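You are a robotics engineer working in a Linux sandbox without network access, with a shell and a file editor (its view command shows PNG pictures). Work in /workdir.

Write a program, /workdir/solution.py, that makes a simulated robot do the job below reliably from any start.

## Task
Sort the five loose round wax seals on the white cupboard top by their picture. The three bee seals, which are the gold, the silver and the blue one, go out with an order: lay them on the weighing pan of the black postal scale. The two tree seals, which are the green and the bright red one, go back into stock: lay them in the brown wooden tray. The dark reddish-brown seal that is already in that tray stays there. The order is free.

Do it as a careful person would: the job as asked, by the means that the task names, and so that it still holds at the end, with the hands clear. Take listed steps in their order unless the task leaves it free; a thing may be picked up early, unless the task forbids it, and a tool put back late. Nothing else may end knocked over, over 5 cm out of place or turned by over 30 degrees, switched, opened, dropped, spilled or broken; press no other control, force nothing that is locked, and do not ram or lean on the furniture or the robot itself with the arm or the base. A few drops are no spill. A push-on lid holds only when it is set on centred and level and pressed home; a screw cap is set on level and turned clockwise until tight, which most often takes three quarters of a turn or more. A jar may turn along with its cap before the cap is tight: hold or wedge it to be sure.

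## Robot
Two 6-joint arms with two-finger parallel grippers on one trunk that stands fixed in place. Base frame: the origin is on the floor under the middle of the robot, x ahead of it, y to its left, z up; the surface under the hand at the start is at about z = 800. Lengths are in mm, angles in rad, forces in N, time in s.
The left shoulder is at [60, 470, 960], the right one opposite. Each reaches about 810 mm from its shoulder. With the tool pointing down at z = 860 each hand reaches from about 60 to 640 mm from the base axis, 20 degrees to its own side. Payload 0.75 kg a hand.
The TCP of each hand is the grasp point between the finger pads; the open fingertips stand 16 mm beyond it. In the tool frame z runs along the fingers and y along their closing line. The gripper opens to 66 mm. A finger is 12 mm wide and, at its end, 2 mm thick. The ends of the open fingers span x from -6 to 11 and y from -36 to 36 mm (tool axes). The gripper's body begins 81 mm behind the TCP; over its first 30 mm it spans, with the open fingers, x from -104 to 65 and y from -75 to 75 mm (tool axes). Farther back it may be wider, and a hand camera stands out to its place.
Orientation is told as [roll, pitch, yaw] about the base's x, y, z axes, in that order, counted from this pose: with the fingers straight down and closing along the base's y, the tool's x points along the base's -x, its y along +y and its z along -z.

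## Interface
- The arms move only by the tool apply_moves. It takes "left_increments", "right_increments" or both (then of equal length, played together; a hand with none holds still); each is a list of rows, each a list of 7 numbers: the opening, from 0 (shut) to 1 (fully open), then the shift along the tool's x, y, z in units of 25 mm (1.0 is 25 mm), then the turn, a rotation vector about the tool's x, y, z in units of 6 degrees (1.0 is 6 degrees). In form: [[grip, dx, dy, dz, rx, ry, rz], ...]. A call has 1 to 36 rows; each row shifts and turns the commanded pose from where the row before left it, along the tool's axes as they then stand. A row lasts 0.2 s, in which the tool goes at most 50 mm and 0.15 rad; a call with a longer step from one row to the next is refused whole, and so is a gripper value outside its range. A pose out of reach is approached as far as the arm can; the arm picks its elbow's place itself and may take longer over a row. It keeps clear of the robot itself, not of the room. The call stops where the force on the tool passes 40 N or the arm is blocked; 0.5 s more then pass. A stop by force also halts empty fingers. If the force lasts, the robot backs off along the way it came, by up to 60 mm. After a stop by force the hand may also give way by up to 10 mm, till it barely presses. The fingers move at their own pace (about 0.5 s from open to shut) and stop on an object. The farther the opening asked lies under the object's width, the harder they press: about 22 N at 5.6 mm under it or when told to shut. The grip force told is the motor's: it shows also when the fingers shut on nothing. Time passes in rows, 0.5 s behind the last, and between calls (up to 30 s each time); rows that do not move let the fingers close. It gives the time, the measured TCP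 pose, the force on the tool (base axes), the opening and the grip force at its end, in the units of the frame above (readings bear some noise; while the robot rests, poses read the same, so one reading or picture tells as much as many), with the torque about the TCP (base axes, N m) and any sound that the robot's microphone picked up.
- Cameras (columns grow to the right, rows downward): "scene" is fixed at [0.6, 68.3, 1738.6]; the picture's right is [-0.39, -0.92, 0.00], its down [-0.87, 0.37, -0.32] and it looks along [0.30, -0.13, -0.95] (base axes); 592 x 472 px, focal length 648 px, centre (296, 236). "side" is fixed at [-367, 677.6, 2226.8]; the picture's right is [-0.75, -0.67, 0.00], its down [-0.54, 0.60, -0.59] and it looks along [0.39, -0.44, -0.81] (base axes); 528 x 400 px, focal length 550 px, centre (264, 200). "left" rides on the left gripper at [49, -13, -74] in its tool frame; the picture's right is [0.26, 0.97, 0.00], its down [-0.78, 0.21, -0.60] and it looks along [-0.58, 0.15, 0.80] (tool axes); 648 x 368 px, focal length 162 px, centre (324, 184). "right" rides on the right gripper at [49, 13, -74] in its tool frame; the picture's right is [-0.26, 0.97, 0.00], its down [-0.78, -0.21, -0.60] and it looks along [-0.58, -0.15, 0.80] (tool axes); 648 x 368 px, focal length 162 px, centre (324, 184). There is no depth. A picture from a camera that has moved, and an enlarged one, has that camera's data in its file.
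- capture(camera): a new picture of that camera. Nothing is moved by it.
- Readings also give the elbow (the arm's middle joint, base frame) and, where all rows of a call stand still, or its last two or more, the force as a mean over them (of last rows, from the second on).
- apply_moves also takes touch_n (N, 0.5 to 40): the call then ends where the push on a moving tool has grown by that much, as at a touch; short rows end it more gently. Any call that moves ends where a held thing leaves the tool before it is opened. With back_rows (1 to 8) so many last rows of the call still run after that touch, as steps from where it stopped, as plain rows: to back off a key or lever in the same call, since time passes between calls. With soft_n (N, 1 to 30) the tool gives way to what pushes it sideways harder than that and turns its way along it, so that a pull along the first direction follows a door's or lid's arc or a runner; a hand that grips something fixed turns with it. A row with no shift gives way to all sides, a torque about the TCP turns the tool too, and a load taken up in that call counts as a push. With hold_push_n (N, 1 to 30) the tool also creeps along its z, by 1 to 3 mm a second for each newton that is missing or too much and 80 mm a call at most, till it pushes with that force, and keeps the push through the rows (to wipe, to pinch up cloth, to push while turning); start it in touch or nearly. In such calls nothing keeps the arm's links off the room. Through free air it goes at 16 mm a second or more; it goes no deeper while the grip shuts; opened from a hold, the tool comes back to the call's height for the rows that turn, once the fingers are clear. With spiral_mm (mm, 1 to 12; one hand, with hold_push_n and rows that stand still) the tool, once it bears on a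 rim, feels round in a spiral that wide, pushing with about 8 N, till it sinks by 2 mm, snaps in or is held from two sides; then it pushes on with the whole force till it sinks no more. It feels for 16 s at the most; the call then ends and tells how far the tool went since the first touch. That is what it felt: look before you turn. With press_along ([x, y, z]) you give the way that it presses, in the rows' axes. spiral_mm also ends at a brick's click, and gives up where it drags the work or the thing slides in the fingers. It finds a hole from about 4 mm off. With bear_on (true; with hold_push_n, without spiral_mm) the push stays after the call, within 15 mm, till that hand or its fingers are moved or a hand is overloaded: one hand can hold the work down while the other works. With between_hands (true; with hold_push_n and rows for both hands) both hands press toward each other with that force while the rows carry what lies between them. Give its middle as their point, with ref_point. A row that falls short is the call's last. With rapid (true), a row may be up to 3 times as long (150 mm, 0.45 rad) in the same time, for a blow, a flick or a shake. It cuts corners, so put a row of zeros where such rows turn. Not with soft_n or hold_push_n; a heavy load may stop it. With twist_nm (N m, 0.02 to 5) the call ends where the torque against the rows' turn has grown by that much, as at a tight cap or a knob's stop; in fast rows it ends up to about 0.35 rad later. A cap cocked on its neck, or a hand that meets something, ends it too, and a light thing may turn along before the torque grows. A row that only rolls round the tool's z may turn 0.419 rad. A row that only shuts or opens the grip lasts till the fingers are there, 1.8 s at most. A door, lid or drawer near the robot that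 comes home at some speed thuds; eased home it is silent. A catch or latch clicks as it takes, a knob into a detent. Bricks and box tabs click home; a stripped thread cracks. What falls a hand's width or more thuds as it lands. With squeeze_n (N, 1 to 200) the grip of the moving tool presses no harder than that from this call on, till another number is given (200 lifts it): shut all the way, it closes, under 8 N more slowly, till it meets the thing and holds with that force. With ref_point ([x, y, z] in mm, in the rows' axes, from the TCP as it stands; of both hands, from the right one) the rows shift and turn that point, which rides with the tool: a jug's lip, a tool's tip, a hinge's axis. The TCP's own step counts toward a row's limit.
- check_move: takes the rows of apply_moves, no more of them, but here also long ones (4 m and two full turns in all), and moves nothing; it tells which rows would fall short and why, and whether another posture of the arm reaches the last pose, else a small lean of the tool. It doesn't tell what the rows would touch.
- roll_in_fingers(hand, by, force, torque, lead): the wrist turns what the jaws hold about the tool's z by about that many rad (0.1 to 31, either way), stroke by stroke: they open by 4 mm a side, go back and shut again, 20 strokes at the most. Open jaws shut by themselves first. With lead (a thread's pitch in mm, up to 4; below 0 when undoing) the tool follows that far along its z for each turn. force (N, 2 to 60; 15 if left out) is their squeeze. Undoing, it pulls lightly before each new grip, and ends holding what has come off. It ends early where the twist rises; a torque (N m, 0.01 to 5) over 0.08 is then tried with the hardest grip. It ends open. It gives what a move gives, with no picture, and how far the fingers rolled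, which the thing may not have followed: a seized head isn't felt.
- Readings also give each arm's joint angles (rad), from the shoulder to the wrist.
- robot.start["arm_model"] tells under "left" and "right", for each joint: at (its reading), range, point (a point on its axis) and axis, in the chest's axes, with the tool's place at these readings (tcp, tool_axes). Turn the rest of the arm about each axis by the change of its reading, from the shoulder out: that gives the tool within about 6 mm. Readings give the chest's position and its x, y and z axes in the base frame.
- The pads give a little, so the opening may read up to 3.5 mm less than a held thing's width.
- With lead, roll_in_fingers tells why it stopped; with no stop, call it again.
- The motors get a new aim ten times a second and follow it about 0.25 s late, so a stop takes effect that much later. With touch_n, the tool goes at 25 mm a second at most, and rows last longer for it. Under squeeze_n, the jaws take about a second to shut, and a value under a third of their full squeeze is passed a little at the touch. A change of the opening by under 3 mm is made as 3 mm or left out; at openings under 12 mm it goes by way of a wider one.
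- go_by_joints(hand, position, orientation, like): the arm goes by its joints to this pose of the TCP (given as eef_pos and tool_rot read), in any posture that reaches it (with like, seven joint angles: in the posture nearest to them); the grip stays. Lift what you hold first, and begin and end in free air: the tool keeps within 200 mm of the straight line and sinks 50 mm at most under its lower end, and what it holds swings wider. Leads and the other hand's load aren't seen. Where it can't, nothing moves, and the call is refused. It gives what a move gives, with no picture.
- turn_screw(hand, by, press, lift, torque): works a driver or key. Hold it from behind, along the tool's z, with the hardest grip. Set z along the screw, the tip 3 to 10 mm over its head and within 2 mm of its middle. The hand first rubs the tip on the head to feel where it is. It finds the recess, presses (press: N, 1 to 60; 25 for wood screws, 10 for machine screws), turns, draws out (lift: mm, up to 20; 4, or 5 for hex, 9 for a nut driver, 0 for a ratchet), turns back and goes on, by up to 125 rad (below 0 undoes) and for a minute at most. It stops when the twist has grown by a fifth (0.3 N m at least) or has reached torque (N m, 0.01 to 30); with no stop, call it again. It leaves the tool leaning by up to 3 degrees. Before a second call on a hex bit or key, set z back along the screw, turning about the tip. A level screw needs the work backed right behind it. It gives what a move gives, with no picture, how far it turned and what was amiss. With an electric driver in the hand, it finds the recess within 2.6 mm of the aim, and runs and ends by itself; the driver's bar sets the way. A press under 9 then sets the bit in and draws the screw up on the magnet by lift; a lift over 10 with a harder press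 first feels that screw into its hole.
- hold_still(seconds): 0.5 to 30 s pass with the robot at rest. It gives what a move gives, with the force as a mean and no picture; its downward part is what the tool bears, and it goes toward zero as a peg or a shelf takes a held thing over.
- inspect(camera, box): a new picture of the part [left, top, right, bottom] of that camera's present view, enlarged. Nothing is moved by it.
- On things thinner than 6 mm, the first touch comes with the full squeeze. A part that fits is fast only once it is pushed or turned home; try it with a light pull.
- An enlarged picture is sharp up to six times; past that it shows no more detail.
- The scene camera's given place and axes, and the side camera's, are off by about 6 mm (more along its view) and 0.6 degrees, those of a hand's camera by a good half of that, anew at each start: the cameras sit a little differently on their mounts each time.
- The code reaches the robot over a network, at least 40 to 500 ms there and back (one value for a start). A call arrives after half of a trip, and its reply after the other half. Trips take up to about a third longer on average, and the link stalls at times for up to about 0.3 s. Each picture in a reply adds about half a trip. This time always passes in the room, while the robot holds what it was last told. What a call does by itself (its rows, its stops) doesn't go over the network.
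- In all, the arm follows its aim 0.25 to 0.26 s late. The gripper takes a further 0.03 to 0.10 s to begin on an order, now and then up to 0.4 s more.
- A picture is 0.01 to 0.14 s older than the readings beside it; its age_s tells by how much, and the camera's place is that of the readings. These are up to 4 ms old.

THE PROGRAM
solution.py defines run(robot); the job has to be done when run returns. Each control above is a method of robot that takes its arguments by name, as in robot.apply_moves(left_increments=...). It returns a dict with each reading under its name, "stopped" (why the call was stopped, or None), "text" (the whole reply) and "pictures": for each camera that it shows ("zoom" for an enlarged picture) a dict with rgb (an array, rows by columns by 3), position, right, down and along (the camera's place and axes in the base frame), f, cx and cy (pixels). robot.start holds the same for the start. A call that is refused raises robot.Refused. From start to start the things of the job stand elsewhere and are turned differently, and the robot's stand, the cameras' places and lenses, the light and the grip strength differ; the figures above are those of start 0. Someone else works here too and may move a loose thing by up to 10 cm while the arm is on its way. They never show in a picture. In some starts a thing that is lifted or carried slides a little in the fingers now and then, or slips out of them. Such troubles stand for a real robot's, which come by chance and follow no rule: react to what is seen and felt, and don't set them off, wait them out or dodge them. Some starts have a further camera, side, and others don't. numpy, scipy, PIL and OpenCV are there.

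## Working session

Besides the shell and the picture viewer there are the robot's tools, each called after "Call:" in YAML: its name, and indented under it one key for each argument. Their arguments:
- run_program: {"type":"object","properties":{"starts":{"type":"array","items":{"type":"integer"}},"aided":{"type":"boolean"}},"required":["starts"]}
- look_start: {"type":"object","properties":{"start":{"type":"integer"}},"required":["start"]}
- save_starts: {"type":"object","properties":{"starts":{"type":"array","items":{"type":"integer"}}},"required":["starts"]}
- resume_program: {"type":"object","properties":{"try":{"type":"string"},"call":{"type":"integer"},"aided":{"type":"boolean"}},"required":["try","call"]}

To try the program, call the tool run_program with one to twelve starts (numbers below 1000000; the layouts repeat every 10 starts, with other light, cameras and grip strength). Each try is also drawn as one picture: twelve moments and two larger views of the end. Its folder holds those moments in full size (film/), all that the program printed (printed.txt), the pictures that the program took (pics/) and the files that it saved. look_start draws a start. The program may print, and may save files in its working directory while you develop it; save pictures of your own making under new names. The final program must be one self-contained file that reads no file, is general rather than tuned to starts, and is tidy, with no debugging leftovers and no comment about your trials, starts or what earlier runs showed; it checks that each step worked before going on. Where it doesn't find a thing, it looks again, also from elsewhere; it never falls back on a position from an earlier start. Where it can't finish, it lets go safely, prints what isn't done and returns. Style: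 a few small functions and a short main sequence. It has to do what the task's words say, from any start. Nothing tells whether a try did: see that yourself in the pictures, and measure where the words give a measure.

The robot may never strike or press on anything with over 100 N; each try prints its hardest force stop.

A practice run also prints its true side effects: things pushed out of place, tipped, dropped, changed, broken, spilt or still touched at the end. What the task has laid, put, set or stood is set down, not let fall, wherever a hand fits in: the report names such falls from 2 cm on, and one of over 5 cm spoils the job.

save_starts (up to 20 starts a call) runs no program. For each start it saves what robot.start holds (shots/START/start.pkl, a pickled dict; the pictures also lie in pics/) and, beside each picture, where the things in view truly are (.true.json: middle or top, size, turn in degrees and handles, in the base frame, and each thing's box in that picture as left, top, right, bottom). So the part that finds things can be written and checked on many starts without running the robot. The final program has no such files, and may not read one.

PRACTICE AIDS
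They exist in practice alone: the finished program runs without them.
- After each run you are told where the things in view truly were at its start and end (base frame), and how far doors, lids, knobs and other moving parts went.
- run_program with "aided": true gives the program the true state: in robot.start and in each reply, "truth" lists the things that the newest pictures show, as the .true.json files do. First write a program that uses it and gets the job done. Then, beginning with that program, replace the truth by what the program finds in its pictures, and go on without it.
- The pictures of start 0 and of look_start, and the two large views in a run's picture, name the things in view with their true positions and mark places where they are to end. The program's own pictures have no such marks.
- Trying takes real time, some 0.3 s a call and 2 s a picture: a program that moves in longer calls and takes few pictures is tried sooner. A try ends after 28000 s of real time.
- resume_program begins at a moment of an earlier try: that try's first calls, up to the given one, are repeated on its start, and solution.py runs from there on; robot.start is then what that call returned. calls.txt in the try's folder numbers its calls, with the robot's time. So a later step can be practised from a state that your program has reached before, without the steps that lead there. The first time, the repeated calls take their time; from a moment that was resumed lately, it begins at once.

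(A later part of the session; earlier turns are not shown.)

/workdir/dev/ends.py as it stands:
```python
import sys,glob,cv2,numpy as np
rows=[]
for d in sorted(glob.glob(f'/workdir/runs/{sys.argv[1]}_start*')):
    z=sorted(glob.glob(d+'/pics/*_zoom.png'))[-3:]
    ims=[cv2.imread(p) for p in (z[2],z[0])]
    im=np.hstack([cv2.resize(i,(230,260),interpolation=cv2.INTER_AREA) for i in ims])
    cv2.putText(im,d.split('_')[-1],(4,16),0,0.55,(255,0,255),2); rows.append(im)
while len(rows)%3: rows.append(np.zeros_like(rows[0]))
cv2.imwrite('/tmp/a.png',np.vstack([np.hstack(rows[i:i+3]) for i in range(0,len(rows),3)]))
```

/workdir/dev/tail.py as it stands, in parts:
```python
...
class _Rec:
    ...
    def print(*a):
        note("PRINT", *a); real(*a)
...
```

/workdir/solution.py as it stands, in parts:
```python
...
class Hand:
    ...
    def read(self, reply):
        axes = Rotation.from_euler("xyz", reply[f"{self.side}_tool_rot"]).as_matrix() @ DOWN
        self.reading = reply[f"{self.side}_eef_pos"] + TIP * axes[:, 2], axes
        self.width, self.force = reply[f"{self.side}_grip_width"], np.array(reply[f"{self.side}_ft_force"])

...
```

View /tmp/a.png

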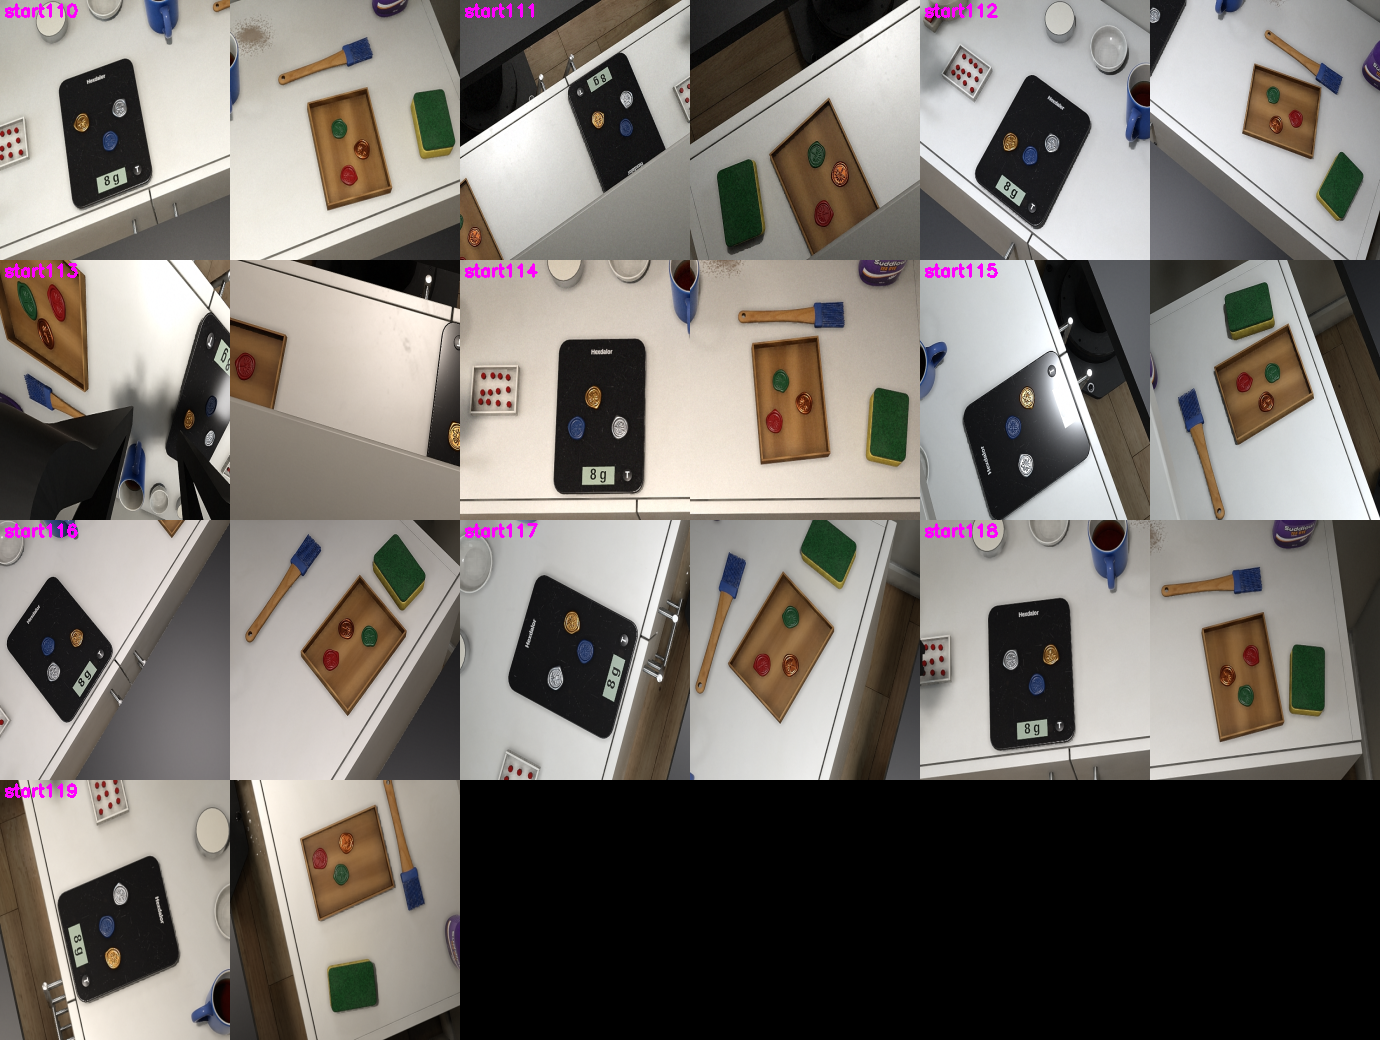

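Call:
run_program:
  starts: [7310,5821,9432,2643,8154,3965,6276,4787,1598,12009,20413,33337]
  aided: false

```text
start 7310: the program ran to its end; ended at 277 s after 206 calls; force stops 0; side effects: none; picture: runs/023_start7310/film.png
truly, at the start (base frame, mm): bee wax seal middle [314.0, 47.0, 802.0], turned -60.0 degrees; postal scale pan top [378.0, 170.0, 818.0], turned -90.0 degrees; bee wax seal middle [320.0, 0.0, 802.0], turned -1.0 degrees; bee wax seal middle [423.0, 23.0, 802.0], turned -167.0 degrees; tree wax seal middle [269.0, -72.0, 802.0], turned 14.0 degrees; wax seal tray top [359.0, -225.0, 803.0], turned 175.0 degrees; tree wax seal middle [378.0, -68.0, 802.0], turned 130.0 degrees; postal scale tare button middle [274.0, 115.0, 819.0], slid to -0.0 (shut 0.0, open 2.0); wax seal tray middle [359.0, -225.0, 809.0], turned 175.0 degrees; tree wax seal middle [348.0, -253.0, 805.0], turned 15.0 degrees; postal scale middle [360.0, 170.0, 809.0], turned -90.0 degrees; paste brush middle [510.0, -230.0, 806.0], turned -90.0 degrees; mug middle [515.0, -5.0, 847.0], turned 180.0 degrees; sponge middle [340.0, -400.0, 816.0]; spray bottle trigger middle [580.0, -369.0, 980.0], turned to -0.0 degrees (shut 0.0, open 20.0); wax pellet middle [379.0, 351.0, 805.0], turned -39.0 degrees
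truly, at the end (base frame, mm): bee wax seal middle [383.0, 215.0, 820.0], turned -57.0 degrees; postal scale pan top [378.0, 170.0, 818.0], turned -90.0 degrees; bee wax seal middle [384.0, 131.0, 820.0], turned 0.0 degrees; bee wax seal middle [341.0, 158.0, 820.0], turned -171.0 degrees; tree wax seal middle [316.0, -213.0, 805.0], turned -21.0 degrees; wax seal tray top [358.0, -227.0, 803.0], turned 175.0 degrees; tree wax seal middle [392.0, -215.0, 805.0], turned 130.0 degrees; bee seal die middle [300.0, 460.0, 844.0], turned -90.0 degrees; sponge middle [340.0, -400.0, 816.0]; wax pellet middle [384.0, 407.0, 805.0], turned -90.0 degrees; wax pellet middle [383.0, 392.0, 805.0], turned -73.0 degrees; stone tile middle [310.0, 570.0, 804.0], turned -90.0 degrees; wax pellet middle [397.0, 404.0, 805.0], turned -22.0 degrees; wax pellet middle [381.0, 373.0, 805.0], turned -56.0 degrees; wax pellet middle [397.0, 389.0, 805.0], turned -5.0 degrees; wax warmer switch middle [439.0, 510.0, 822.0], turned to 8.0 degrees (shut 8.0, open -8.0)
truly, parts that move: postal scale tare button slides from 0 (shut) to 2 (open) mm: -0 at the start, -0 to -0 on the way, -0 at the end; spray bottle trigger turns from 0 (shut) to 20 (open) degrees: -0 at the start, -0 to -0 on the way, -0 at the end; wax warmer switch turns from 8 (shut) to -8 (open) degrees: 8 at the start, 8 to 8 on the way, 8 at the end; right supply cupboard door turns from 0 (shut) to 108 (open) degrees: 0 at the start, 0 to 0 on the way, 0 at the end
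The blue seal needs another try: it is not where it was.
All five seals are sorted.

start 5821: the program ran to its end; ended at 311 s after 207 calls; force stops 0; side effects: none; picture: runs/023_start5821/film.png
truly, at the start (base frame, mm): bee wax seal middle [319.0, 83.0, 802.0], turned -43.0 degrees; postal scale pan top [428.0, 220.0, 818.0], turned -90.0 degrees; bee wax seal middle [314.0, 33.0, 802.0], turned 3.0 degrees; bee wax seal middle [392.0, 90.0, 802.0], turned -144.0 degrees; tree wax seal middle [375.0, -17.0, 802.0], turned 132.0 degrees; wax seal tray top [431.0, -205.0, 803.0], turned 9.0 degrees; tree wax seal middle [466.0, -17.0, 802.0], turned -26.0 degrees; postal scale tare button middle [324.0, 165.0, 819.0], slid to -0.0 (shut 0.0, open 2.0); postal scale middle [410.0, 220.0, 809.0], turned -90.0 degrees; tree wax seal middle [435.0, -175.0, 805.0], turned -151.0 degrees; wax seal tray middle [431.0, -205.0, 809.0], turned 9.0 degrees; mug middle [565.0, 45.0, 847.0], turned 180.0 degrees; sponge middle [390.0, -350.0, 816.0]; wax pellet middle [429.0, 401.0, 805.0], turned -39.0 degrees; wax pellet middle [451.0, 404.0, 805.0], turned 29.0 degrees; paste brush middle [560.0, -180.0, 806.0], turned -90.0 degrees
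truly, at the end (base frame, mm): bee wax seal middle [390.0, 209.0, 820.0], turned -44.0 degrees; postal scale pan top [428.0, 220.0, 818.0], turned -90.0 degrees; bee wax seal middle [431.0, 178.0, 820.0], turned 5.0 degrees; bee wax seal middle [432.0, 265.0, 820.0], turned -150.0 degrees; tree wax seal middle [445.0, -234.0, 805.0], turned 169.0 degrees; wax seal tray top [431.0, -208.0, 803.0], turned 9.0 degrees; tree wax seal middle [389.0, -209.0, 805.0], turned -50.0 degrees; bee seal die middle [350.0, 510.0, 844.0], turned -90.0 degrees; sponge middle [390.0, -350.0, 816.0]; wax pellet middle [434.0, 457.0, 805.0], turned -90.0 degrees; wax pellet middle [433.0, 442.0, 805.0], turned -73.0 degrees; wax pellet middle [431.0, 423.0, 805.0], turned -56.0 degrees; wax pellet middle [429.0, 401.0, 805.0], turned -39.0 degrees; wax pellet middle [447.0, 454.0, 805.0], turned -22.0 degrees; wax pellet middle [447.0, 439.0, 805.0], turned -5.0 degrees; wax pellet tray middle [450.0, 430.0, 806.0], turned -90.0 degrees
truly, parts that move: postal scale tare button slides from 0 (shut) to 2 (open) mm: -0 at the start, -0 to -0 on the way, -0 at the end; spray bottle trigger turns from 0 (shut) to 20 (open) degrees: -0 at the start, -0 to -0 on the way, -0 at the end; right supply cupboard door turns from 0 (shut) to 108 (open) degrees: 0 at the start, 0 to 0 on the way, 0 at the end
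The gold seal needs another try: it is not where it was.
The red seal needs another try: the right arm's move ended early (stopped in row 8 (right hand): the held thing left the tool; the commanded pose is now the measured one).
All five seals are sorted.

start 9432: the program ran to its end; ended at 252 s after 190 calls; force stops 0; side effects: none; picture: runs/023_start9432/film.png
truly, at the start (base frame, mm): bee wax seal middle [329.0, 99.0, 802.0], turned 27.0 degrees; postal scale pan top [378.0, 220.0, 818.0], turned -90.0 degrees; bee wax seal middle [270.0, 50.0, 802.0], turned 92.0 degrees; bee wax seal middle [364.0, 17.0, 802.0], turned -164.0 degrees; tree wax seal middle [312.0, -52.0, 802.0], turned -176.0 degrees; wax seal tray top [394.0, -177.0, 803.0], turned 105.0 degrees; tree wax seal middle [389.0, -27.0, 802.0], turned -15.0 degrees; postal scale middle [360.0, 220.0, 809.0], turned -90.0 degrees; postal scale tare button middle [274.0, 165.0, 819.0], slid to -0.0 (shut 0.0, open 2.0); tree wax seal middle [364.0, -176.0, 805.0], turned -55.0 degrees; wax seal tray middle [394.0, -177.0, 809.0], turned 105.0 degrees; mug middle [515.0, 45.0, 847.0], turned 180.0 degrees; wax pellet middle [379.0, 401.0, 805.0], turned -39.0 degrees; wax pellet middle [401.0, 404.0, 805.0], turned 29.0 degrees; dye dish middle [595.0, 170.0, 815.0], turned -90.0 degrees; wax pellet middle [419.0, 406.0, 805.0], turned 97.0 degrees
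truly, at the end (base frame, mm): bee wax seal middle [340.0, 179.0, 820.0], turned 26.0 degrees; postal scale pan top [378.0, 220.0, 818.0], turned -90.0 degrees; bee wax seal middle [337.0, 256.0, 820.0], turned 92.0 degrees; bee wax seal middle [380.0, 228.0, 820.0], turned -159.0 degrees; tree wax seal middle [396.0, -219.0, 805.0], turned -156.0 degrees; wax seal tray top [391.0, -175.0, 803.0], turned 105.0 degrees; tree wax seal middle [403.0, -144.0, 805.0], turned -27.0 degrees; sponge middle [340.0, -350.0, 816.0]; wax pellet middle [384.0, 457.0, 805.0], turned -90.0 degrees; wax pellet middle [383.0, 442.0, 805.0], turned -73.0 degrees; wax pellet middle [381.0, 423.0, 805.0], turned -56.0 degrees; wax pellet middle [379.0, 401.0, 805.0], turned -39.0 degrees; wax pellet middle [397.0, 454.0, 805.0], turned -22.0 degrees; wax pellet middle [397.0, 439.0, 805.0], turned -5.0 degrees; wax pellet middle [399.0, 424.0, 805.0], turned 12.0 degrees; wax pellet tray middle [400.0, 430.0, 806.0], turned -90.0 degrees
truly, parts that move: postal scale tare button slides from 0 (shut) to 2 (open) mm: -0 at the start, -0 to -0 on the way, -0 at the end; spray bottle trigger turns from 0 (shut) to 20 (open) degrees: -0 at the start, -0 to -0 on the way, -0 at the end; right supply cupboard door turns from 0 (shut) to 108 (open) degrees: 0 at the start, 0 to 0 on the way, 0 at the end
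All five seals are sorted.

start 2643: the program ran to its end; ended at 288 s after 217 calls; force stops 1, the hardest at 40 N; side effects: none; picture: runs/023_start2643/film.png
truly, at the start (base frame, mm): bee wax seal middle [301.0, 71.0, 802.0], turned 70.0 degrees; postal scale pan top [378.0, 220.0, 818.0], turned -90.0 degrees; bee wax seal middle [286.0, 19.0, 802.0], turned 108.0 degrees; bee wax seal middle [360.0, 35.0, 802.0], turned -66.0 degrees; tree wax seal middle [270.0, -154.0, 802.0], turned 8.0 degrees; wax seal tray top [393.0, -205.0, 803.0], turned -91.0 degrees; tree wax seal middle [328.0, -18.0, 802.0], turned 21.0 degrees; postal scale middle [360.0, 220.0, 809.0], turned -90.0 degrees; postal scale tare button middle [274.0, 165.0, 819.0], slid to -0.0 (shut 0.0, open 2.0); wax seal tray middle [393.0, -205.0, 809.0], turned -91.0 degrees; tree wax seal middle [421.0, -214.0, 805.0], turned 109.0 degrees; paste brush middle [510.0, -180.0, 806.0], turned -90.0 degrees; mug middle [515.0, 45.0, 847.0], turned 180.0 degrees; wax pellet tray middle [400.0, 430.0, 806.0], turned -90.0 degrees; sponge middle [340.0, -350.0, 816.0]; spray bottle trigger middle [580.0, -319.0, 980.0], turned to -0.0 degrees (shut 0.0, open 20.0)
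truly, at the end (base frame, mm): bee wax seal middle [381.0, 180.0, 820.0], turned 70.0 degrees; postal scale pan top [378.0, 220.0, 818.0], turned -90.0 degrees; bee wax seal middle [380.0, 266.0, 820.0], turned 109.0 degrees; bee wax seal middle [340.0, 208.0, 820.0], turned -69.0 degrees; tree wax seal middle [363.0, -176.0, 805.0], turned -19.0 degrees; wax seal tray top [391.0, -207.0, 803.0], turned -91.0 degrees; tree wax seal middle [390.0, -252.0, 805.0], turned 39.0 degrees; bee seal die middle [300.0, 510.0, 844.0], turned -90.0 degrees; sponge middle [340.0, -350.0, 816.0]; wax pellet middle [383.0, 442.0, 805.0], turned -73.0 degrees; wax pellet middle [381.0, 423.0, 805.0], turned -56.0 degrees; wax pellet middle [379.0, 401.0, 805.0], turned -39.0 degrees; wax pellet middle [399.0, 424.0, 805.0], turned 12.0 degrees; wax pellet tray middle [400.0, 430.0, 806.0], turned -90.0 degrees; wax pellet middle [401.0, 404.0, 805.0], turned 29.0 degrees; wax pellet middle [421.0, 422.0, 805.0], turned 80.0 degrees
truly, parts that move: postal scale tare button slides from 0 (shut) to 2 (open) mm: -0 at the start, -0 to -0 on the way, -0 at the end; spray bottle trigger turns from 0 (shut) to 20 (open) degrees: -0 at the start, -0 to -0 on the way, -0 at the end; wax warmer switch turns from 8 (shut) to -8 (open) degrees: 8 at the start, 8 to 8 on the way, 8 at the end; right supply cupboard door turns from 0 (shut) to 108 (open) degrees: 0 at the start, 0 to 0 on the way, 0 at the end
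The red seal needs another try: the right arm's move ended early (stopped in row 1 (right hand): the force on the tool passed its limit at 40 N (the readings are from after the stop); the commanded pose is now the measured one).
All five seals are sorted.

start 8154: the program ran to its end; ended at 250 s after 182 calls; force stops 0; side effects: none; picture: runs/023_start8154/film.png
truly, at the start (base frame, mm): bee wax seal middle [266.0, 100.0, 802.0], turned 58.0 degrees; postal scale pan top [378.0, 220.0, 818.0], turned -90.0 degrees; bee wax seal middle [311.0, 31.0, 802.0], turned 70.0 degrees; bee wax seal middle [350.0, 48.0, 802.0], turned -2.0 degrees; tree wax seal middle [286.0, -11.0, 802.0], turned 70.0 degrees; wax seal tray top [389.0, -170.0, 803.0], turned -176.0 degrees; tree wax seal middle [373.0, -57.0, 802.0], turned -9.0 degrees; postal scale middle [360.0, 220.0, 809.0], turned -90.0 degrees; postal scale tare button middle [274.0, 165.0, 819.0], slid to -0.0 (shut 0.0, open 2.0); wax seal tray middle [389.0, -170.0, 809.0], turned -176.0 degrees; tree wax seal middle [383.0, -199.0, 805.0], turned 24.0 degrees; wax pellet middle [379.0, 401.0, 805.0], turned -39.0 degrees; wax pellet middle [401.0, 404.0, 805.0], turned 29.0 degrees; wax pellet middle [419.0, 406.0, 805.0], turned 97.0 degrees; wax pellet middle [381.0, 423.0, 805.0], turned -56.0 degrees; wax pellet middle [399.0, 424.0, 805.0], turned 12.0 degrees
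truly, at the end (base frame, mm): bee wax seal middle [384.0, 179.0, 820.0], turned 57.0 degrees; postal scale pan top [378.0, 220.0, 818.0], turned -90.0 degrees; bee wax seal middle [380.0, 265.0, 820.0], turned 66.0 degrees; bee wax seal middle [340.0, 208.0, 820.0], turned -4.0 degrees; tree wax seal middle [343.0, -163.0, 805.0], turned 7.0 degrees; wax seal tray top [393.0, -174.0, 803.0], turned -176.0 degrees; tree wax seal middle [416.0, -161.0, 805.0], turned -10.0 degrees; bee seal die middle [300.0, 510.0, 844.0], turned -90.0 degrees; sponge middle [340.0, -350.0, 816.0]; wax pellet middle [384.0, 457.0, 805.0], turned -90.0 degrees; wax pellet middle [383.0, 442.0, 805.0], turned -73.0 degrees; wax pellet middle [381.0, 423.0, 805.0], turned -56.0 degrees; wax pellet middle [379.0, 401.0, 805.0], turned -39.0 degrees; wax pellet middle [397.0, 454.0, 805.0], turned -22.0 degrees; wax pellet middle [397.0, 439.0, 805.0], turned -5.0 degrees; wax pellet middle [399.0, 424.0, 805.0], turned 12.0 degrees
truly, parts that move: postal scale tare button slides from 0 (shut) to 2 (open) mm: -0 at the start, -0 to -0 on the way, -0 at the end; spray bottle trigger turns from 0 (shut) to 20 (open) degrees: -0 at the start, -0 to -0 on the way, -0 at the end; right supply cupboard door turns from 0 (shut) to 108 (open) degrees: 0 at the start, 0 to 0 on the way, 0 at the end
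All five seals are sorted.

start 3965: the program ran to its end; ended at 297 s after 213 calls; force stops 0; side effects: none; picture: runs/023_start3965/film.png
truly, at the start (base frame, mm): bee wax seal middle [346.0, 47.0, 802.0], turned -43.0 degrees; postal scale pan top [428.0, 220.0, 818.0], turned -90.0 degrees; bee wax seal middle [376.0, -4.0, 802.0], turned -31.0 degrees; bee wax seal middle [414.0, 44.0, 802.0], turned 8.0 degrees; tree wax seal middle [318.0, -72.0, 802.0], turned -145.0 degrees; wax seal tray top [408.0, -225.0, 803.0], turned 0.0 degrees; tree wax seal middle [436.0, -54.0, 802.0], turned -83.0 degrees; tree wax seal middle [416.0, -196.0, 805.0], turned -160.0 degrees; wax seal tray middle [408.0, -225.0, 809.0], turned 0.0 degrees; postal scale tare button middle [324.0, 165.0, 819.0], slid to -0.0 (shut 0.0, open 2.0); postal scale middle [410.0, 220.0, 809.0], turned -90.0 degrees; paste brush middle [560.0, -180.0, 806.0], turned -90.0 degrees; mug middle [565.0, 45.0, 847.0], turned 180.0 degrees; sponge middle [390.0, -350.0, 816.0]; spray bottle trigger middle [630.0, -319.0, 980.0], turned to -0.0 degrees (shut 0.0, open 20.0); right supply cupboard door middle [287.0, -148.0, 640.0], turned to 0.0 degrees (shut 0.0, open 108.0)
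truly, at the end (base frame, mm): bee wax seal middle [388.0, 177.0, 820.0], turned -45.0 degrees; postal scale pan top [428.0, 220.0, 818.0], turned -90.0 degrees; bee wax seal middle [431.0, 263.0, 820.0], turned -33.0 degrees; bee wax seal middle [388.0, 228.0, 820.0], turned -11.0 degrees; tree wax seal middle [440.0, -257.0, 805.0], turned -94.0 degrees; wax seal tray top [404.0, -226.0, 803.0], turned 0.0 degrees; tree wax seal middle [383.0, -235.0, 805.0], turned -81.0 degrees; bee seal die middle [350.0, 510.0, 844.0], turned -90.0 degrees; sponge middle [390.0, -350.0, 816.0]; wax pellet middle [433.0, 442.0, 805.0], turned -73.0 degrees; wax pellet middle [431.0, 423.0, 805.0], turned -56.0 degrees; wax pellet middle [429.0, 401.0, 805.0], turned -39.0 degrees; wax pellet tray middle [450.0, 430.0, 806.0], turned -90.0 degrees; wax pellet middle [451.0, 404.0, 805.0], turned 29.0 degrees; stone tile middle [360.0, 620.0, 804.0], turned -90.0 degrees; wax warmer switch middle [489.0, 560.0, 822.0], turned to 8.0 degrees (shut 8.0, open -8.0)
truly, parts that move: postal scale tare button slides from 0 (shut) to 2 (open) mm: -0 at the start, -0 to -0 on the way, -0 at the end; spray bottle trigger turns from 0 (shut) to 20 (open) degrees: -0 at the start, -0 to -0 on the way, -0 at the end; right supply cupboard door turns from 0 (shut) to 108 (open) degrees: 0 at the start, 0 to 0 on the way, 0 at the end; wax warmer switch turns from 8 (shut) to -8 (open) degrees: 8 at the start, 8 to 8 on the way, 8 at the end
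The red seal needs another try: it is not where it was.
All five seals are sorted.

start 6276: the program ran to its end; ended at 299 s after 213 calls; force stops 0; side effects: none; picture: runs/023_start6276/film.png
truly, at the start (base frame, mm): bee wax seal middle [285.0, 96.0, 802.0], turned -128.0 degrees; postal scale pan top [378.0, 220.0, 818.0], turned -90.0 degrees; bee wax seal middle [268.0, 48.0, 802.0], turned 1.0 degrees; bee wax seal middle [358.0, 78.0, 802.0], turned 34.0 degrees; tree wax seal middle [295.0, -28.0, 802.0], turned -14.0 degrees; wax seal tray top [344.0, -206.0, 803.0], turned -94.0 degrees; tree wax seal middle [340.0, -50.0, 802.0], turned -41.0 degrees; postal scale middle [360.0, 220.0, 809.0], turned -90.0 degrees; wax pellet middle [419.0, 406.0, 805.0], turned 97.0 degrees; wax pellet middle [401.0, 404.0, 805.0], turned 29.0 degrees; wax pellet middle [379.0, 401.0, 805.0], turned -39.0 degrees; wax pellet middle [421.0, 422.0, 805.0], turned 80.0 degrees; wax pellet middle [399.0, 424.0, 805.0], turned 12.0 degrees; wax pellet middle [381.0, 423.0, 805.0], turned -56.0 degrees; paste tin middle [590.0, 300.0, 811.0], turned -90.0 degrees; wax pellet tray middle [400.0, 430.0, 806.0], turned -90.0 degrees
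truly, at the end (base frame, mm): bee wax seal middle [381.0, 228.0, 820.0], turned -129.0 degrees; postal scale pan top [378.0, 220.0, 818.0], turned -90.0 degrees; bee wax seal middle [339.0, 257.0, 820.0], turned 2.0 degrees; bee wax seal middle [338.0, 180.0, 820.0], turned 30.0 degrees; tree wax seal middle [359.0, -163.0, 805.0], turned -1.0 degrees; wax seal tray top [342.0, -206.0, 803.0], turned -94.0 degrees; tree wax seal middle [318.0, -236.0, 805.0], turned -45.0 degrees; sponge middle [340.0, -350.0, 816.0]; wax pellet middle [384.0, 457.0, 805.0], turned -90.0 degrees; wax pellet middle [383.0, 442.0, 805.0], turned -73.0 degrees; wax pellet middle [381.0, 423.0, 805.0], turned -56.0 degrees; wax pellet middle [397.0, 454.0, 805.0], turned -22.0 degrees; wax pellet middle [397.0, 439.0, 805.0], turned -5.0 degrees; wax pellet middle [399.0, 424.0, 805.0], turned 12.0 degrees; wax pellet tray middle [400.0, 430.0, 806.0], turned -90.0 degrees; wax pellet middle [401.0, 404.0, 805.0], turned 29.0 degrees
truly, parts that move: postal scale tare button slides from 0 (shut) to 2 (open) mm: -0 at the start, -0 to -0 on the way, -0 at the end; spray bottle trigger turns from 0 (shut) to 20 (open) degrees: -0 at the start, -0 to -0 on the way, -0 at the end; right supply cupboard door turns from 0 (shut) to 108 (open) degrees: 0 at the start, 0 to 0 on the way, 0 at the end
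The gold seal needs another try: it is not where it was.
All five seals are sorted.

start 4787: the program ran to its end; ended at 251 s after 190 calls; force stops 0; side effects: none; picture: runs/023_start4787/film.png
truly, at the start (base frame, mm): bee wax seal middle [332.0, 82.0, 802.0], turned 21.0 degrees; postal scale pan top [428.0, 220.0, 818.0], turned -90.0 degrees; bee wax seal middle [371.0, 12.0, 802.0], turned -48.0 degrees; bee wax seal middle [448.0, 69.0, 802.0], turned 16.0 degrees; tree wax seal middle [314.0, -37.0, 802.0], turned 84.0 degrees; wax seal tray top [432.0, -187.0, 803.0], turned 72.0 degrees; tree wax seal middle [392.0, -50.0, 802.0], turned 169.0 degrees; postal scale tare button middle [324.0, 165.0, 819.0], slid to -0.0 (shut 0.0, open 2.0); postal scale middle [410.0, 220.0, 809.0], turned -90.0 degrees; tree wax seal middle [407.0, -170.0, 805.0], turned -88.0 degrees; wax seal tray middle [432.0, -187.0, 809.0], turned 72.0 degrees; mug middle [565.0, 45.0, 847.0], turned 180.0 degrees; paste brush middle [560.0, -180.0, 806.0], turned -90.0 degrees; wax pellet tray middle [450.0, 430.0, 806.0], turned -90.0 degrees; sponge middle [390.0, -350.0, 816.0]; bee seal die middle [350.0, 510.0, 844.0], turned -90.0 degrees
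truly, at the end (base frame, mm): bee wax seal middle [430.0, 179.0, 820.0], turned 22.0 degrees; postal scale pan top [428.0, 220.0, 818.0], turned -90.0 degrees; bee wax seal middle [429.0, 264.0, 820.0], turned -51.0 degrees; bee wax seal middle [383.0, 211.0, 820.0], turned 22.0 degrees; tree wax seal middle [460.0, -159.0, 805.0], turned 129.0 degrees; wax seal tray top [430.0, -187.0, 803.0], turned 72.0 degrees; tree wax seal middle [431.0, -237.0, 805.0], turned 169.0 degrees; bee seal die middle [350.0, 510.0, 844.0], turned -90.0 degrees; sponge middle [390.0, -350.0, 816.0]; wax pellet middle [433.0, 442.0, 805.0], turned -73.0 degrees; wax pellet middle [431.0, 423.0, 805.0], turned -56.0 degrees; wax pellet middle [429.0, 401.0, 805.0], turned -39.0 degrees; wax pellet middle [447.0, 439.0, 805.0], turned -5.0 degrees; wax pellet middle [449.0, 424.0, 805.0], turned 12.0 degrees; wax pellet tray middle [450.0, 430.0, 806.0], turned -90.0 degrees; wax pellet middle [451.0, 404.0, 805.0], turned 29.0 degrees
truly, parts that move: postal scale tare button slides from 0 (shut) to 2 (open) mm: -0 at the start, -0 to -0 on the way, -0 at the end; wax warmer switch turns from 8 (shut) to -8 (open) degrees: 8 at the start, 8 to 8 on the way, 8 at the end; spray bottle trigger turns from 0 (shut) to 20 (open) degrees: -0 at the start, -0 to -0 on the way, -0 at the end; right supply cupboard door turns from 0 (shut) to 108 (open) degrees: 0 at the start, 0 to 0 on the way, 0 at the end; left supply cupboard door turns from 0 (shut) to 108 (open) degrees: 0 at the start, 0 to 0 on the way, 0 at the end
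All five seals are sorted.

start 1598: the program ran to its end; ended at 244 s after 188 calls; force stops 0; side effects: none; picture: runs/023_start1598/film.png
truly, at the start (base frame, mm): bee wax seal middle [315.0, 128.0, 802.0], turned 98.0 degrees; postal scale pan top [378.0, 270.0, 818.0], turned -90.0 degrees; bee wax seal middle [315.0, 63.0, 802.0], turned 8.0 degrees; bee wax seal middle [366.0, 93.0, 802.0], turned 156.0 degrees; tree wax seal middle [271.0, -22.0, 802.0], turned -86.0 degrees; wax seal tray top [363.0, -173.0, 803.0], turned 6.0 degrees; tree wax seal middle [342.0, -5.0, 802.0], turned -165.0 degrees; tree wax seal middle [368.0, -144.0, 805.0], turned -154.0 degrees; wax seal tray middle [363.0, -173.0, 809.0], turned 6.0 degrees; postal scale middle [360.0, 270.0, 809.0], turned -90.0 degrees; postal scale tare button middle [274.0, 215.0, 819.0], slid to -0.0 (shut 0.0, open 2.0); paste brush middle [510.0, -130.0, 806.0], turned -90.0 degrees; sponge middle [340.0, -300.0, 816.0]; spray bottle trigger middle [580.0, -269.0, 980.0], turned to -0.0 degrees (shut 0.0, open 20.0); mug middle [515.0, 95.0, 847.0], turned 180.0 degrees; spray bottle middle [580.0, -300.0, 912.0], turned -90.0 degrees
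truly, at the end (base frame, mm): bee wax seal middle [337.0, 228.0, 820.0], turned 98.0 degrees; postal scale pan top [378.0, 270.0, 818.0], turned -90.0 degrees; bee wax seal middle [338.0, 311.0, 820.0], turned 7.0 degrees; bee wax seal middle [380.0, 270.0, 820.0], turned 159.0 degrees; tree wax seal middle [392.0, -206.0, 805.0], turned -29.0 degrees; wax seal tray top [367.0, -175.0, 803.0], turned 6.0 degrees; tree wax seal middle [334.0, -186.0, 805.0], turned -161.0 degrees; bee seal die middle [300.0, 560.0, 844.0], turned -90.0 degrees; wax pellet middle [379.0, 451.0, 805.0], turned -39.0 degrees; wax pellet middle [382.0, 473.0, 805.0], turned -56.0 degrees; wax pellet middle [383.0, 492.0, 805.0], turned -73.0 degrees; wax pellet middle [384.0, 507.0, 805.0], turned -90.0 degrees; wax pellet middle [399.0, 474.0, 805.0], turned 12.0 degrees; wax pellet middle [401.0, 454.0, 805.0], turned 29.0 degrees; wax pellet middle [397.0, 489.0, 805.0], turned -5.0 degrees; wax pellet middle [397.0, 504.0, 805.0], turned -22.0 degrees
truly, parts that move: postal scale tare button slides from 0 (shut) to 2 (open) mm: -0 at the start, -0 to -0 on the way, -0 at the end; spray bottle trigger turns from 0 (shut) to 20 (open) degrees: -0 at the start, -0 to -0 on the way, -0 at the end; wax warmer switch turns from 8 (shut) to -8 (open) degrees: 8 at the start, 8 to 8 on the way, 8 at the end; right supply cupboard door turns from 0 (shut) to 108 (open) degrees: 0 at the start, 0 to 0 on the way, 0 at the end; left supply cupboard door turns from 0 (shut) to 108 (open) degrees: 0 at the start, 0 to 0 on the way, 0 at the end
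All five seals are sorted.

start 12009: the program ran to its end; ended at 280 s after 208 calls; force stops 0; side effects: none; picture: runs/023_start12009/film.png
truly, at the start (base frame, mm): bee wax seal middle [336.0, 82.0, 802.0], turned 3.0 degrees; postal scale pan top [428.0, 220.0, 818.0], turned -90.0 degrees; bee wax seal middle [353.0, -2.0, 802.0], turned 129.0 degrees; bee wax seal middle [407.0, 28.0, 802.0], turned -130.0 degrees; tree wax seal middle [318.0, -97.0, 802.0], turned -15.0 degrees; wax seal tray top [441.0, -171.0, 803.0], turned 0.0 degrees; tree wax seal middle [453.0, -38.0, 802.0], turned -46.0 degrees; postal scale tare button middle [324.0, 165.0, 819.0], slid to -0.0 (shut 0.0, open 2.0); postal scale middle [410.0, 220.0, 809.0], turned -90.0 degrees; wax pellet middle [429.0, 401.0, 805.0], turned -39.0 degrees; wax seal tray middle [441.0, -171.0, 809.0], turned 0.0 degrees; wax pellet middle [451.0, 404.0, 805.0], turned 29.0 degrees; tree wax seal middle [450.0, -142.0, 805.0], turned -160.0 degrees; mug middle [565.0, 45.0, 847.0], turned 180.0 degrees; wax pellet middle [469.0, 406.0, 805.0], turned 97.0 degrees; wax pellet middle [431.0, 423.0, 805.0], turned -56.0 degrees
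truly, at the end (base frame, mm): bee wax seal middle [432.0, 218.0, 820.0], turned -5.0 degrees; postal scale pan top [428.0, 220.0, 818.0], turned -90.0 degrees; bee wax seal middle [391.0, 180.0, 820.0], turned 130.0 degrees; bee wax seal middle [391.0, 262.0, 820.0], turned -126.0 degrees; tree wax seal middle [487.0, -156.0, 805.0], turned -10.0 degrees; wax seal tray top [439.0, -171.0, 803.0], turned 0.0 degrees; tree wax seal middle [415.0, -184.0, 805.0], turned -36.0 degrees; bee seal die middle [350.0, 510.0, 844.0], turned -90.0 degrees; sponge middle [390.0, -350.0, 816.0]; wax pellet middle [433.0, 442.0, 805.0], turned -73.0 degrees; wax pellet middle [431.0, 423.0, 805.0], turned -56.0 degrees; wax pellet middle [429.0, 401.0, 805.0], turned -39.0 degrees; wax pellet middle [447.0, 439.0, 805.0], turned -5.0 degrees; wax pellet middle [449.0, 424.0, 805.0], turned 12.0 degrees; wax pellet tray middle [450.0, 430.0, 806.0], turned -90.0 degrees; wax pellet middle [451.0, 404.0, 805.0], turned 29.0 degrees
truly, parts that move: postal scale tare button slides from 0 (shut) to 2 (open) mm: -0 at the start, -0 to -0 on the way, -0 at the end; spray bottle trigger turns from 0 (shut) to 20 (open) degrees: -0 at the start, -0 to -0 on the way, -0 at the end; right supply cupboard door turns from 0 (shut) to 108 (open) degrees: 0 at the start, 0 to 0 on the way, 0 at the end
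The gold seal needs another try: it is not where it was.
All five seals are sorted.

start 20413: the program ran to its end; ended at 277 s after 189 calls; force stops 0; side effects: none; picture: runs/023_start20413/film.png
truly, at the start (base frame, mm): bee wax seal middle [301.0, 71.0, 802.0], turned 70.0 degrees; postal scale pan top [378.0, 220.0, 818.0], turned -90.0 degrees; bee wax seal middle [286.0, 19.0, 802.0], turned 108.0 degrees; bee wax seal middle [360.0, 35.0, 802.0], turned -66.0 degrees; tree wax seal middle [270.0, -154.0, 802.0], turned 8.0 degrees; wax seal tray top [393.0, -205.0, 803.0], turned -91.0 degrees; tree wax seal middle [328.0, -18.0, 802.0], turned 21.0 degrees; postal scale middle [360.0, 220.0, 809.0], turned -90.0 degrees; postal scale tare button middle [274.0, 165.0, 819.0], slid to -0.0 (shut 0.0, open 2.0); mug middle [515.0, 45.0, 847.0], turned 180.0 degrees; wax seal tray middle [393.0, -205.0, 809.0], turned -91.0 degrees; tree wax seal middle [422.0, -214.0, 805.0], turned 109.0 degrees; dye dish middle [595.0, 170.0, 815.0], turned -90.0 degrees; paste brush middle [510.0, -180.0, 806.0], turned -90.0 degrees; wax pellet middle [379.0, 401.0, 805.0], turned -39.0 degrees; paste tin middle [590.0, 300.0, 811.0], turned -90.0 degrees
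truly, at the end (base frame, mm): bee wax seal middle [383.0, 180.0, 820.0], turned 71.0 degrees; postal scale pan top [378.0, 220.0, 818.0], turned -90.0 degrees; bee wax seal middle [383.0, 264.0, 820.0], turned 108.0 degrees; bee wax seal middle [340.0, 208.0, 820.0], turned -71.0 degrees; tree wax seal middle [370.0, -236.0, 805.0], turned -13.0 degrees; wax seal tray top [389.0, -205.0, 803.0], turned -91.0 degrees; tree wax seal middle [406.0, -164.0, 805.0], turned 30.0 degrees; bee seal die middle [300.0, 510.0, 844.0], turned -90.0 degrees; sponge middle [340.0, -350.0, 816.0]; wax pellet middle [384.0, 457.0, 805.0], turned -90.0 degrees; wax pellet middle [383.0, 442.0, 805.0], turned -73.0 degrees; wax pellet middle [381.0, 423.0, 805.0], turned -56.0 degrees; wax pellet middle [379.0, 401.0, 805.0], turned -39.0 degrees; wax pellet middle [397.0, 454.0, 805.0], turned -22.0 degrees; wax pellet middle [397.0, 439.0, 805.0], turned -5.0 degrees; wax pellet middle [399.0, 424.0, 805.0], turned 12.0 degrees
truly, parts that move: postal scale tare button slides from 0 (shut) to 2 (open) mm: -0 at the start, -0 to -0 on the way, -0 at the end; spray bottle trigger turns from 0 (shut) to 20 (open) degrees: -0 at the start, -0 to -0 on the way, -0 at the end; right supply cupboard door turns from 0 (shut) to 108 (open) degrees: 0 at the start, 0 to 0 on the way, 0 at the end
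All five seals are sorted.

start 33337: the program ran to its end; ended at 285 s after 207 calls; force stops 0; side effects: none; picture: runs/023_start33337/film.png
truly, at the start (base frame, mm): bee wax seal middle [332.0, 82.0, 802.0], turned 20.0 degrees; postal scale pan top [428.0, 220.0, 818.0], turned -90.0 degrees; bee wax seal middle [371.0, 11.0, 802.0], turned -48.0 degrees; bee wax seal middle [448.0, 69.0, 802.0], turned 16.0 degrees; tree wax seal middle [314.0, -37.0, 802.0], turned 84.0 degrees; wax seal tray top [432.0, -187.0, 803.0], turned 72.0 degrees; tree wax seal middle [392.0, -50.0, 802.0], turned 169.0 degrees; postal scale tare button middle [324.0, 165.0, 819.0], slid to -0.0 (shut 0.0, open 2.0); postal scale middle [410.0, 220.0, 809.0], turned -90.0 degrees; mug middle [565.0, 45.0, 847.0], turned 180.0 degrees; wax pellet middle [429.0, 401.0, 805.0], turned -39.0 degrees; wax pellet middle [451.0, 404.0, 805.0], turned 29.0 degrees; wax pellet middle [469.0, 406.0, 805.0], turned 97.0 degrees; tree wax seal middle [407.0, -170.0, 805.0], turned -88.0 degrees; wax pellet middle [431.0, 423.0, 805.0], turned -56.0 degrees; wax pellet middle [449.0, 424.0, 805.0], turned 12.0 degrees
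truly, at the end (base frame, mm): bee wax seal middle [389.0, 179.0, 820.0], turned 20.0 degrees; postal scale pan top [428.0, 220.0, 818.0], turned -90.0 degrees; bee wax seal middle [385.0, 226.0, 820.0], turned 41.0 degrees; bee wax seal middle [431.0, 258.0, 820.0], turned 17.0 degrees; tree wax seal middle [461.0, -159.0, 805.0], turned 144.0 degrees; wax seal tray top [431.0, -191.0, 803.0], turned 72.0 degrees; tree wax seal middle [429.0, -242.0, 805.0], turned 167.0 degrees; bee seal die middle [350.0, 510.0, 844.0], turned -90.0 degrees; sponge middle [390.0, -350.0, 816.0]; wax pellet middle [429.0, 401.0, 805.0], turned -39.0 degrees; wax pellet tray middle [450.0, 430.0, 806.0], turned -90.0 degrees; wax pellet middle [451.0, 404.0, 805.0], turned 29.0 degrees; stone tile middle [360.0, 620.0, 804.0], turned -90.0 degrees; wax pellet middle [471.0, 422.0, 805.0], turned 80.0 degrees; wax pellet middle [469.0, 406.0, 805.0], turned 97.0 degrees; wax warmer switch middle [489.0, 560.0, 822.0], turned to 8.0 degrees (shut 8.0, open -8.0)
truly, parts that move: postal scale tare button slides from 0 (shut) to 2 (open) mm: -0 at the start, -0 to -0 on the way, -0 at the end; spray bottle trigger turns from 0 (shut) to 20 (open) degrees: -0 at the start, -0 to -0 on the way, -0 at the end; right supply cupboard door turns from 0 (shut) to 108 (open) degrees: 0 at the start, 0 to 0 on the way, 0 at the end; wax warmer switch turns from 8 (shut) to -8 (open) degrees: 8 at the start, 8 to 8 on the way, 8 at the end
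The silver seal needs another try: it is not where it was.
All five seals are sorted.
```

```bash
cd /workdir; python dev/ends.py 023; cat > dev/moved.py <<'EOF'
"where the program's own scene pictures put each seal, look by look"
import sys,glob,json,types,cv2,numpy as np
m=types.ModuleType('m'); sys.modules['m']=m; exec(open('/workdir/solution.py').read(),m.__dict__)
for d in sys.argv[1:]:
    js=sorted(glob.glob(f'/workdir/runs/{d}/pics/*.json'))
    print(d, len(js), open(f'/workdir/runs/{d}/printed.txt').read().split('.')[0])
    if d==sys.argv[1]: print(js[:12], open(js[8]).read()[:600])
EOF
python dev/moved.py 022_start118; grep -n "force\|left the tool" runs/023_start2643/calls.txt runs/023_start5821/calls.txt | cut -c1-250 | head; cmp solution.py runs/023_start2643/solution.py && echo same
```

```text
022_start118 82 The blue seal needs another try: it is not where it was
['/workdir/runs/022_start118/pics/000_left.json', '/workdir/runs/022_start118/pics/000_right.json', '/workdir/runs/022_start118/pics/000_scene.json', '/workdir/runs/022_start118/pics/000_side.json', '/workdir/runs/022_start118/pics/002_zoom.json', '/workdir/runs/022_start118/pics/005_zoom.json', '/workdir/runs/022_start118/pics/006_scene.json', '/workdir/runs/022_start118/pics/007_zoom.json', '/workdir/runs/022_start118/pics/008_zoom.json', '/workdir/runs/022_start118/pics/009_zoom.json', '/workdir/runs/022_start118/pics/012_zoom.json', '/workdir/runs/022_start118/pics/013_left.json'] {"position": [-89.5, 65.8, 2082.3], "right": [-0.0963, -0.9954, 0.0], "down": [-0.9551, 0.0924, -0.2815], "along": [0.2801, -0.0271, -0.9596], "f": 1700.3, "cx": 280.3, "cy": 377.6, "age_s": 0.047}
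same
```

View /tmp/a.png

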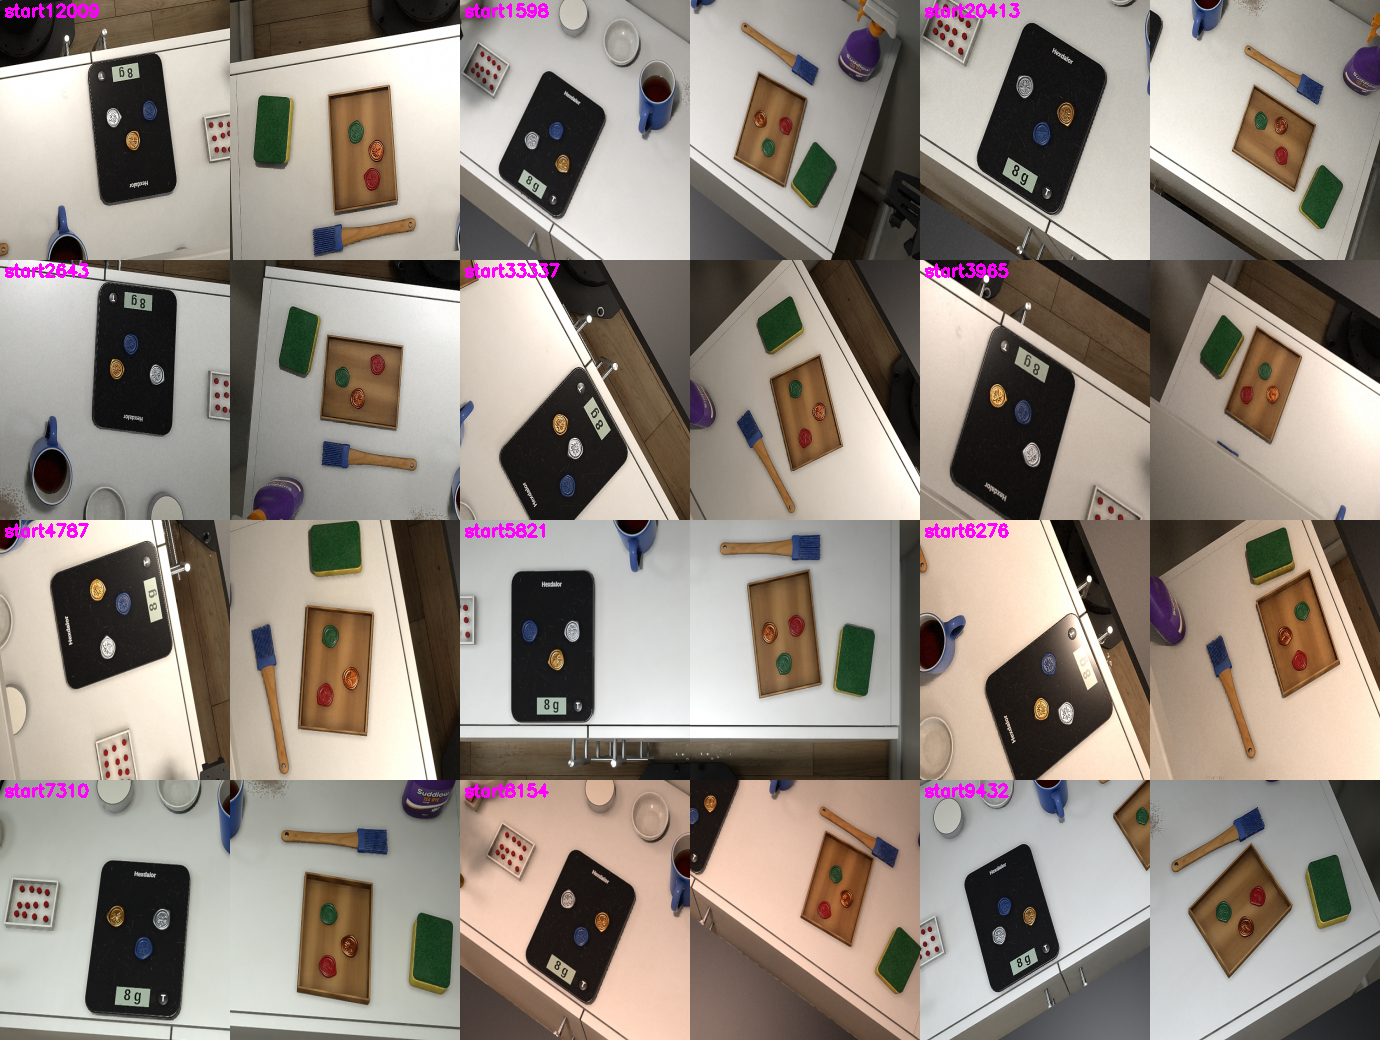

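```bash
cd /workdir; grep -nE "note\(|open\(|truth|pickle|debug|trial|start [0-9]" solution.py; grep -n "#" solution.py | cut -c1-150; tail -42 solution.py; cat runs/02[23]_start*/printed.txt | sed -E 's/The [a-z]+ seal/seal/' | cut -c1-130 | sort | uniq -c
```

```text
17:RIM = TABLE + 18                    # top of the scale and of the tray's walls
21:VIEWPOINTS = [(350, 50), (290, 10), (400, 130), (330, 220), (440, 220)]   # for the left hand; mirrored for the right
22:CLUTTER = [((0, 360), 0.35, 0, 12),      # hues, least saturation, border and height of: the brush,
23:           ((60, 300), 0.45, 24, 35),    # the sponge,
24:           ((180, 300), 0.45, 24, 75),   # the mug's handle
25:           ((180, 300), 0.45, 0, 98)]    # and the mug
26:DRIFT = [4.0, 4.0, 1.5, 0.006, 0.006, 0.02]   # of a hand's error from one picture to the next
27:TRIES = 7                           # for each seal
28:TIP = 16.0                          # from the TCP to the fingertips
32:DOWN = np.diag([-1.0, 1.0, -1.0])   # the tool's axes at zero roll, pitch and yaw
52:# ---------------------------------------------------------------- seeing
164:    keys: tuple = ()                # where a key may be, from the middle
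167:    taker: "Hand" = None            # a hand that has to reach what is laid here
283:# ---------------------------------------------------------------- a hand
293:        self.mount = None                # the camera's shift on its mount, in tool axes
294:        self.error = np.zeros(6)         # true pose less read pose: shift and rotation vector
302:        self.reach = np.linalg.norm(elbow - shoulder) + np.linalg.norm(wrist - elbow) - 8    # short of straight
437:            sizes = range(max(0, len(matches) - 2), len(matches) + 1)    # up to two seals may have been moved
452:# ---------------------------------------------------------------- planning
510:# ---------------------------------------------------------------- handling
                let_go(hand)
            return hand.park()
        except Retry as trouble:
            print(f"While drawing back: {trouble}.")


def attempt(robot, hands, top, colour):
    """Try to sort one seal, or to bring it into its hand's reach; gives the top as it is afterwards."""
    hand, helper = sorted(hands, key=lambda hand: hand.side != PLACES[GOALS[colour]].side)
    try:
        overlook(hand, top, colour)
        if colour not in top.to_do():
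            return top
        seal, place = top.seals[colour], top.places[GOALS[colour]]
        if hand.slack(seal, DOWN) < min(-25, helper.slack(seal, DOWN) - 20):
            hand.park()
            hand, place = helper, top.midway(taker=hand)
            overlook(hand, top, colour)
        move_seal(hand, top, colour, place)
    except Retry as trouble:
        print(f"The {colour} seal needs another try: {trouble}.")
    finally:
        withdraw(hand)
    return Top(robot)


def run(robot):
    hands = [Hand(robot, "left"), Hand(robot, "right")]
    tries, left = dict.fromkeys(GOALS, 0), list(GOALS)
    try:
        for hand in hands:
            withdraw(hand)
            hand.find_mount()
        top = Top(robot)
        while (left := top.to_do()) and tries[colour := min(left, key=tries.get)] < TRIES:
            tries[colour] += 1
            top = attempt(robot, hands, top, colour)
        for colour in filter(top.is_face_down, GOALS.keys() & top.seals):
            print(f"The {colour} seal lies face down.")
    except robot.Refused as trouble:
        print(f"The robot refused a call: {trouble}")
    print(f"Not sorted: {', '.join(left)}." if left else "All five seals are sorted.")
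     22 All five seals are sorted.
      1 seal needs another try: it does not lie flat between the fingers.
      7 seal needs another try: it is not where it was.
      1 seal needs another try: the right arm's move ended early (stopped in row 1 (right hand): the force on the tool passed its limit at
      1 seal needs another try: the right arm's move ended early (stopped in row 8 (right hand): the held thing left the tool; the command
```

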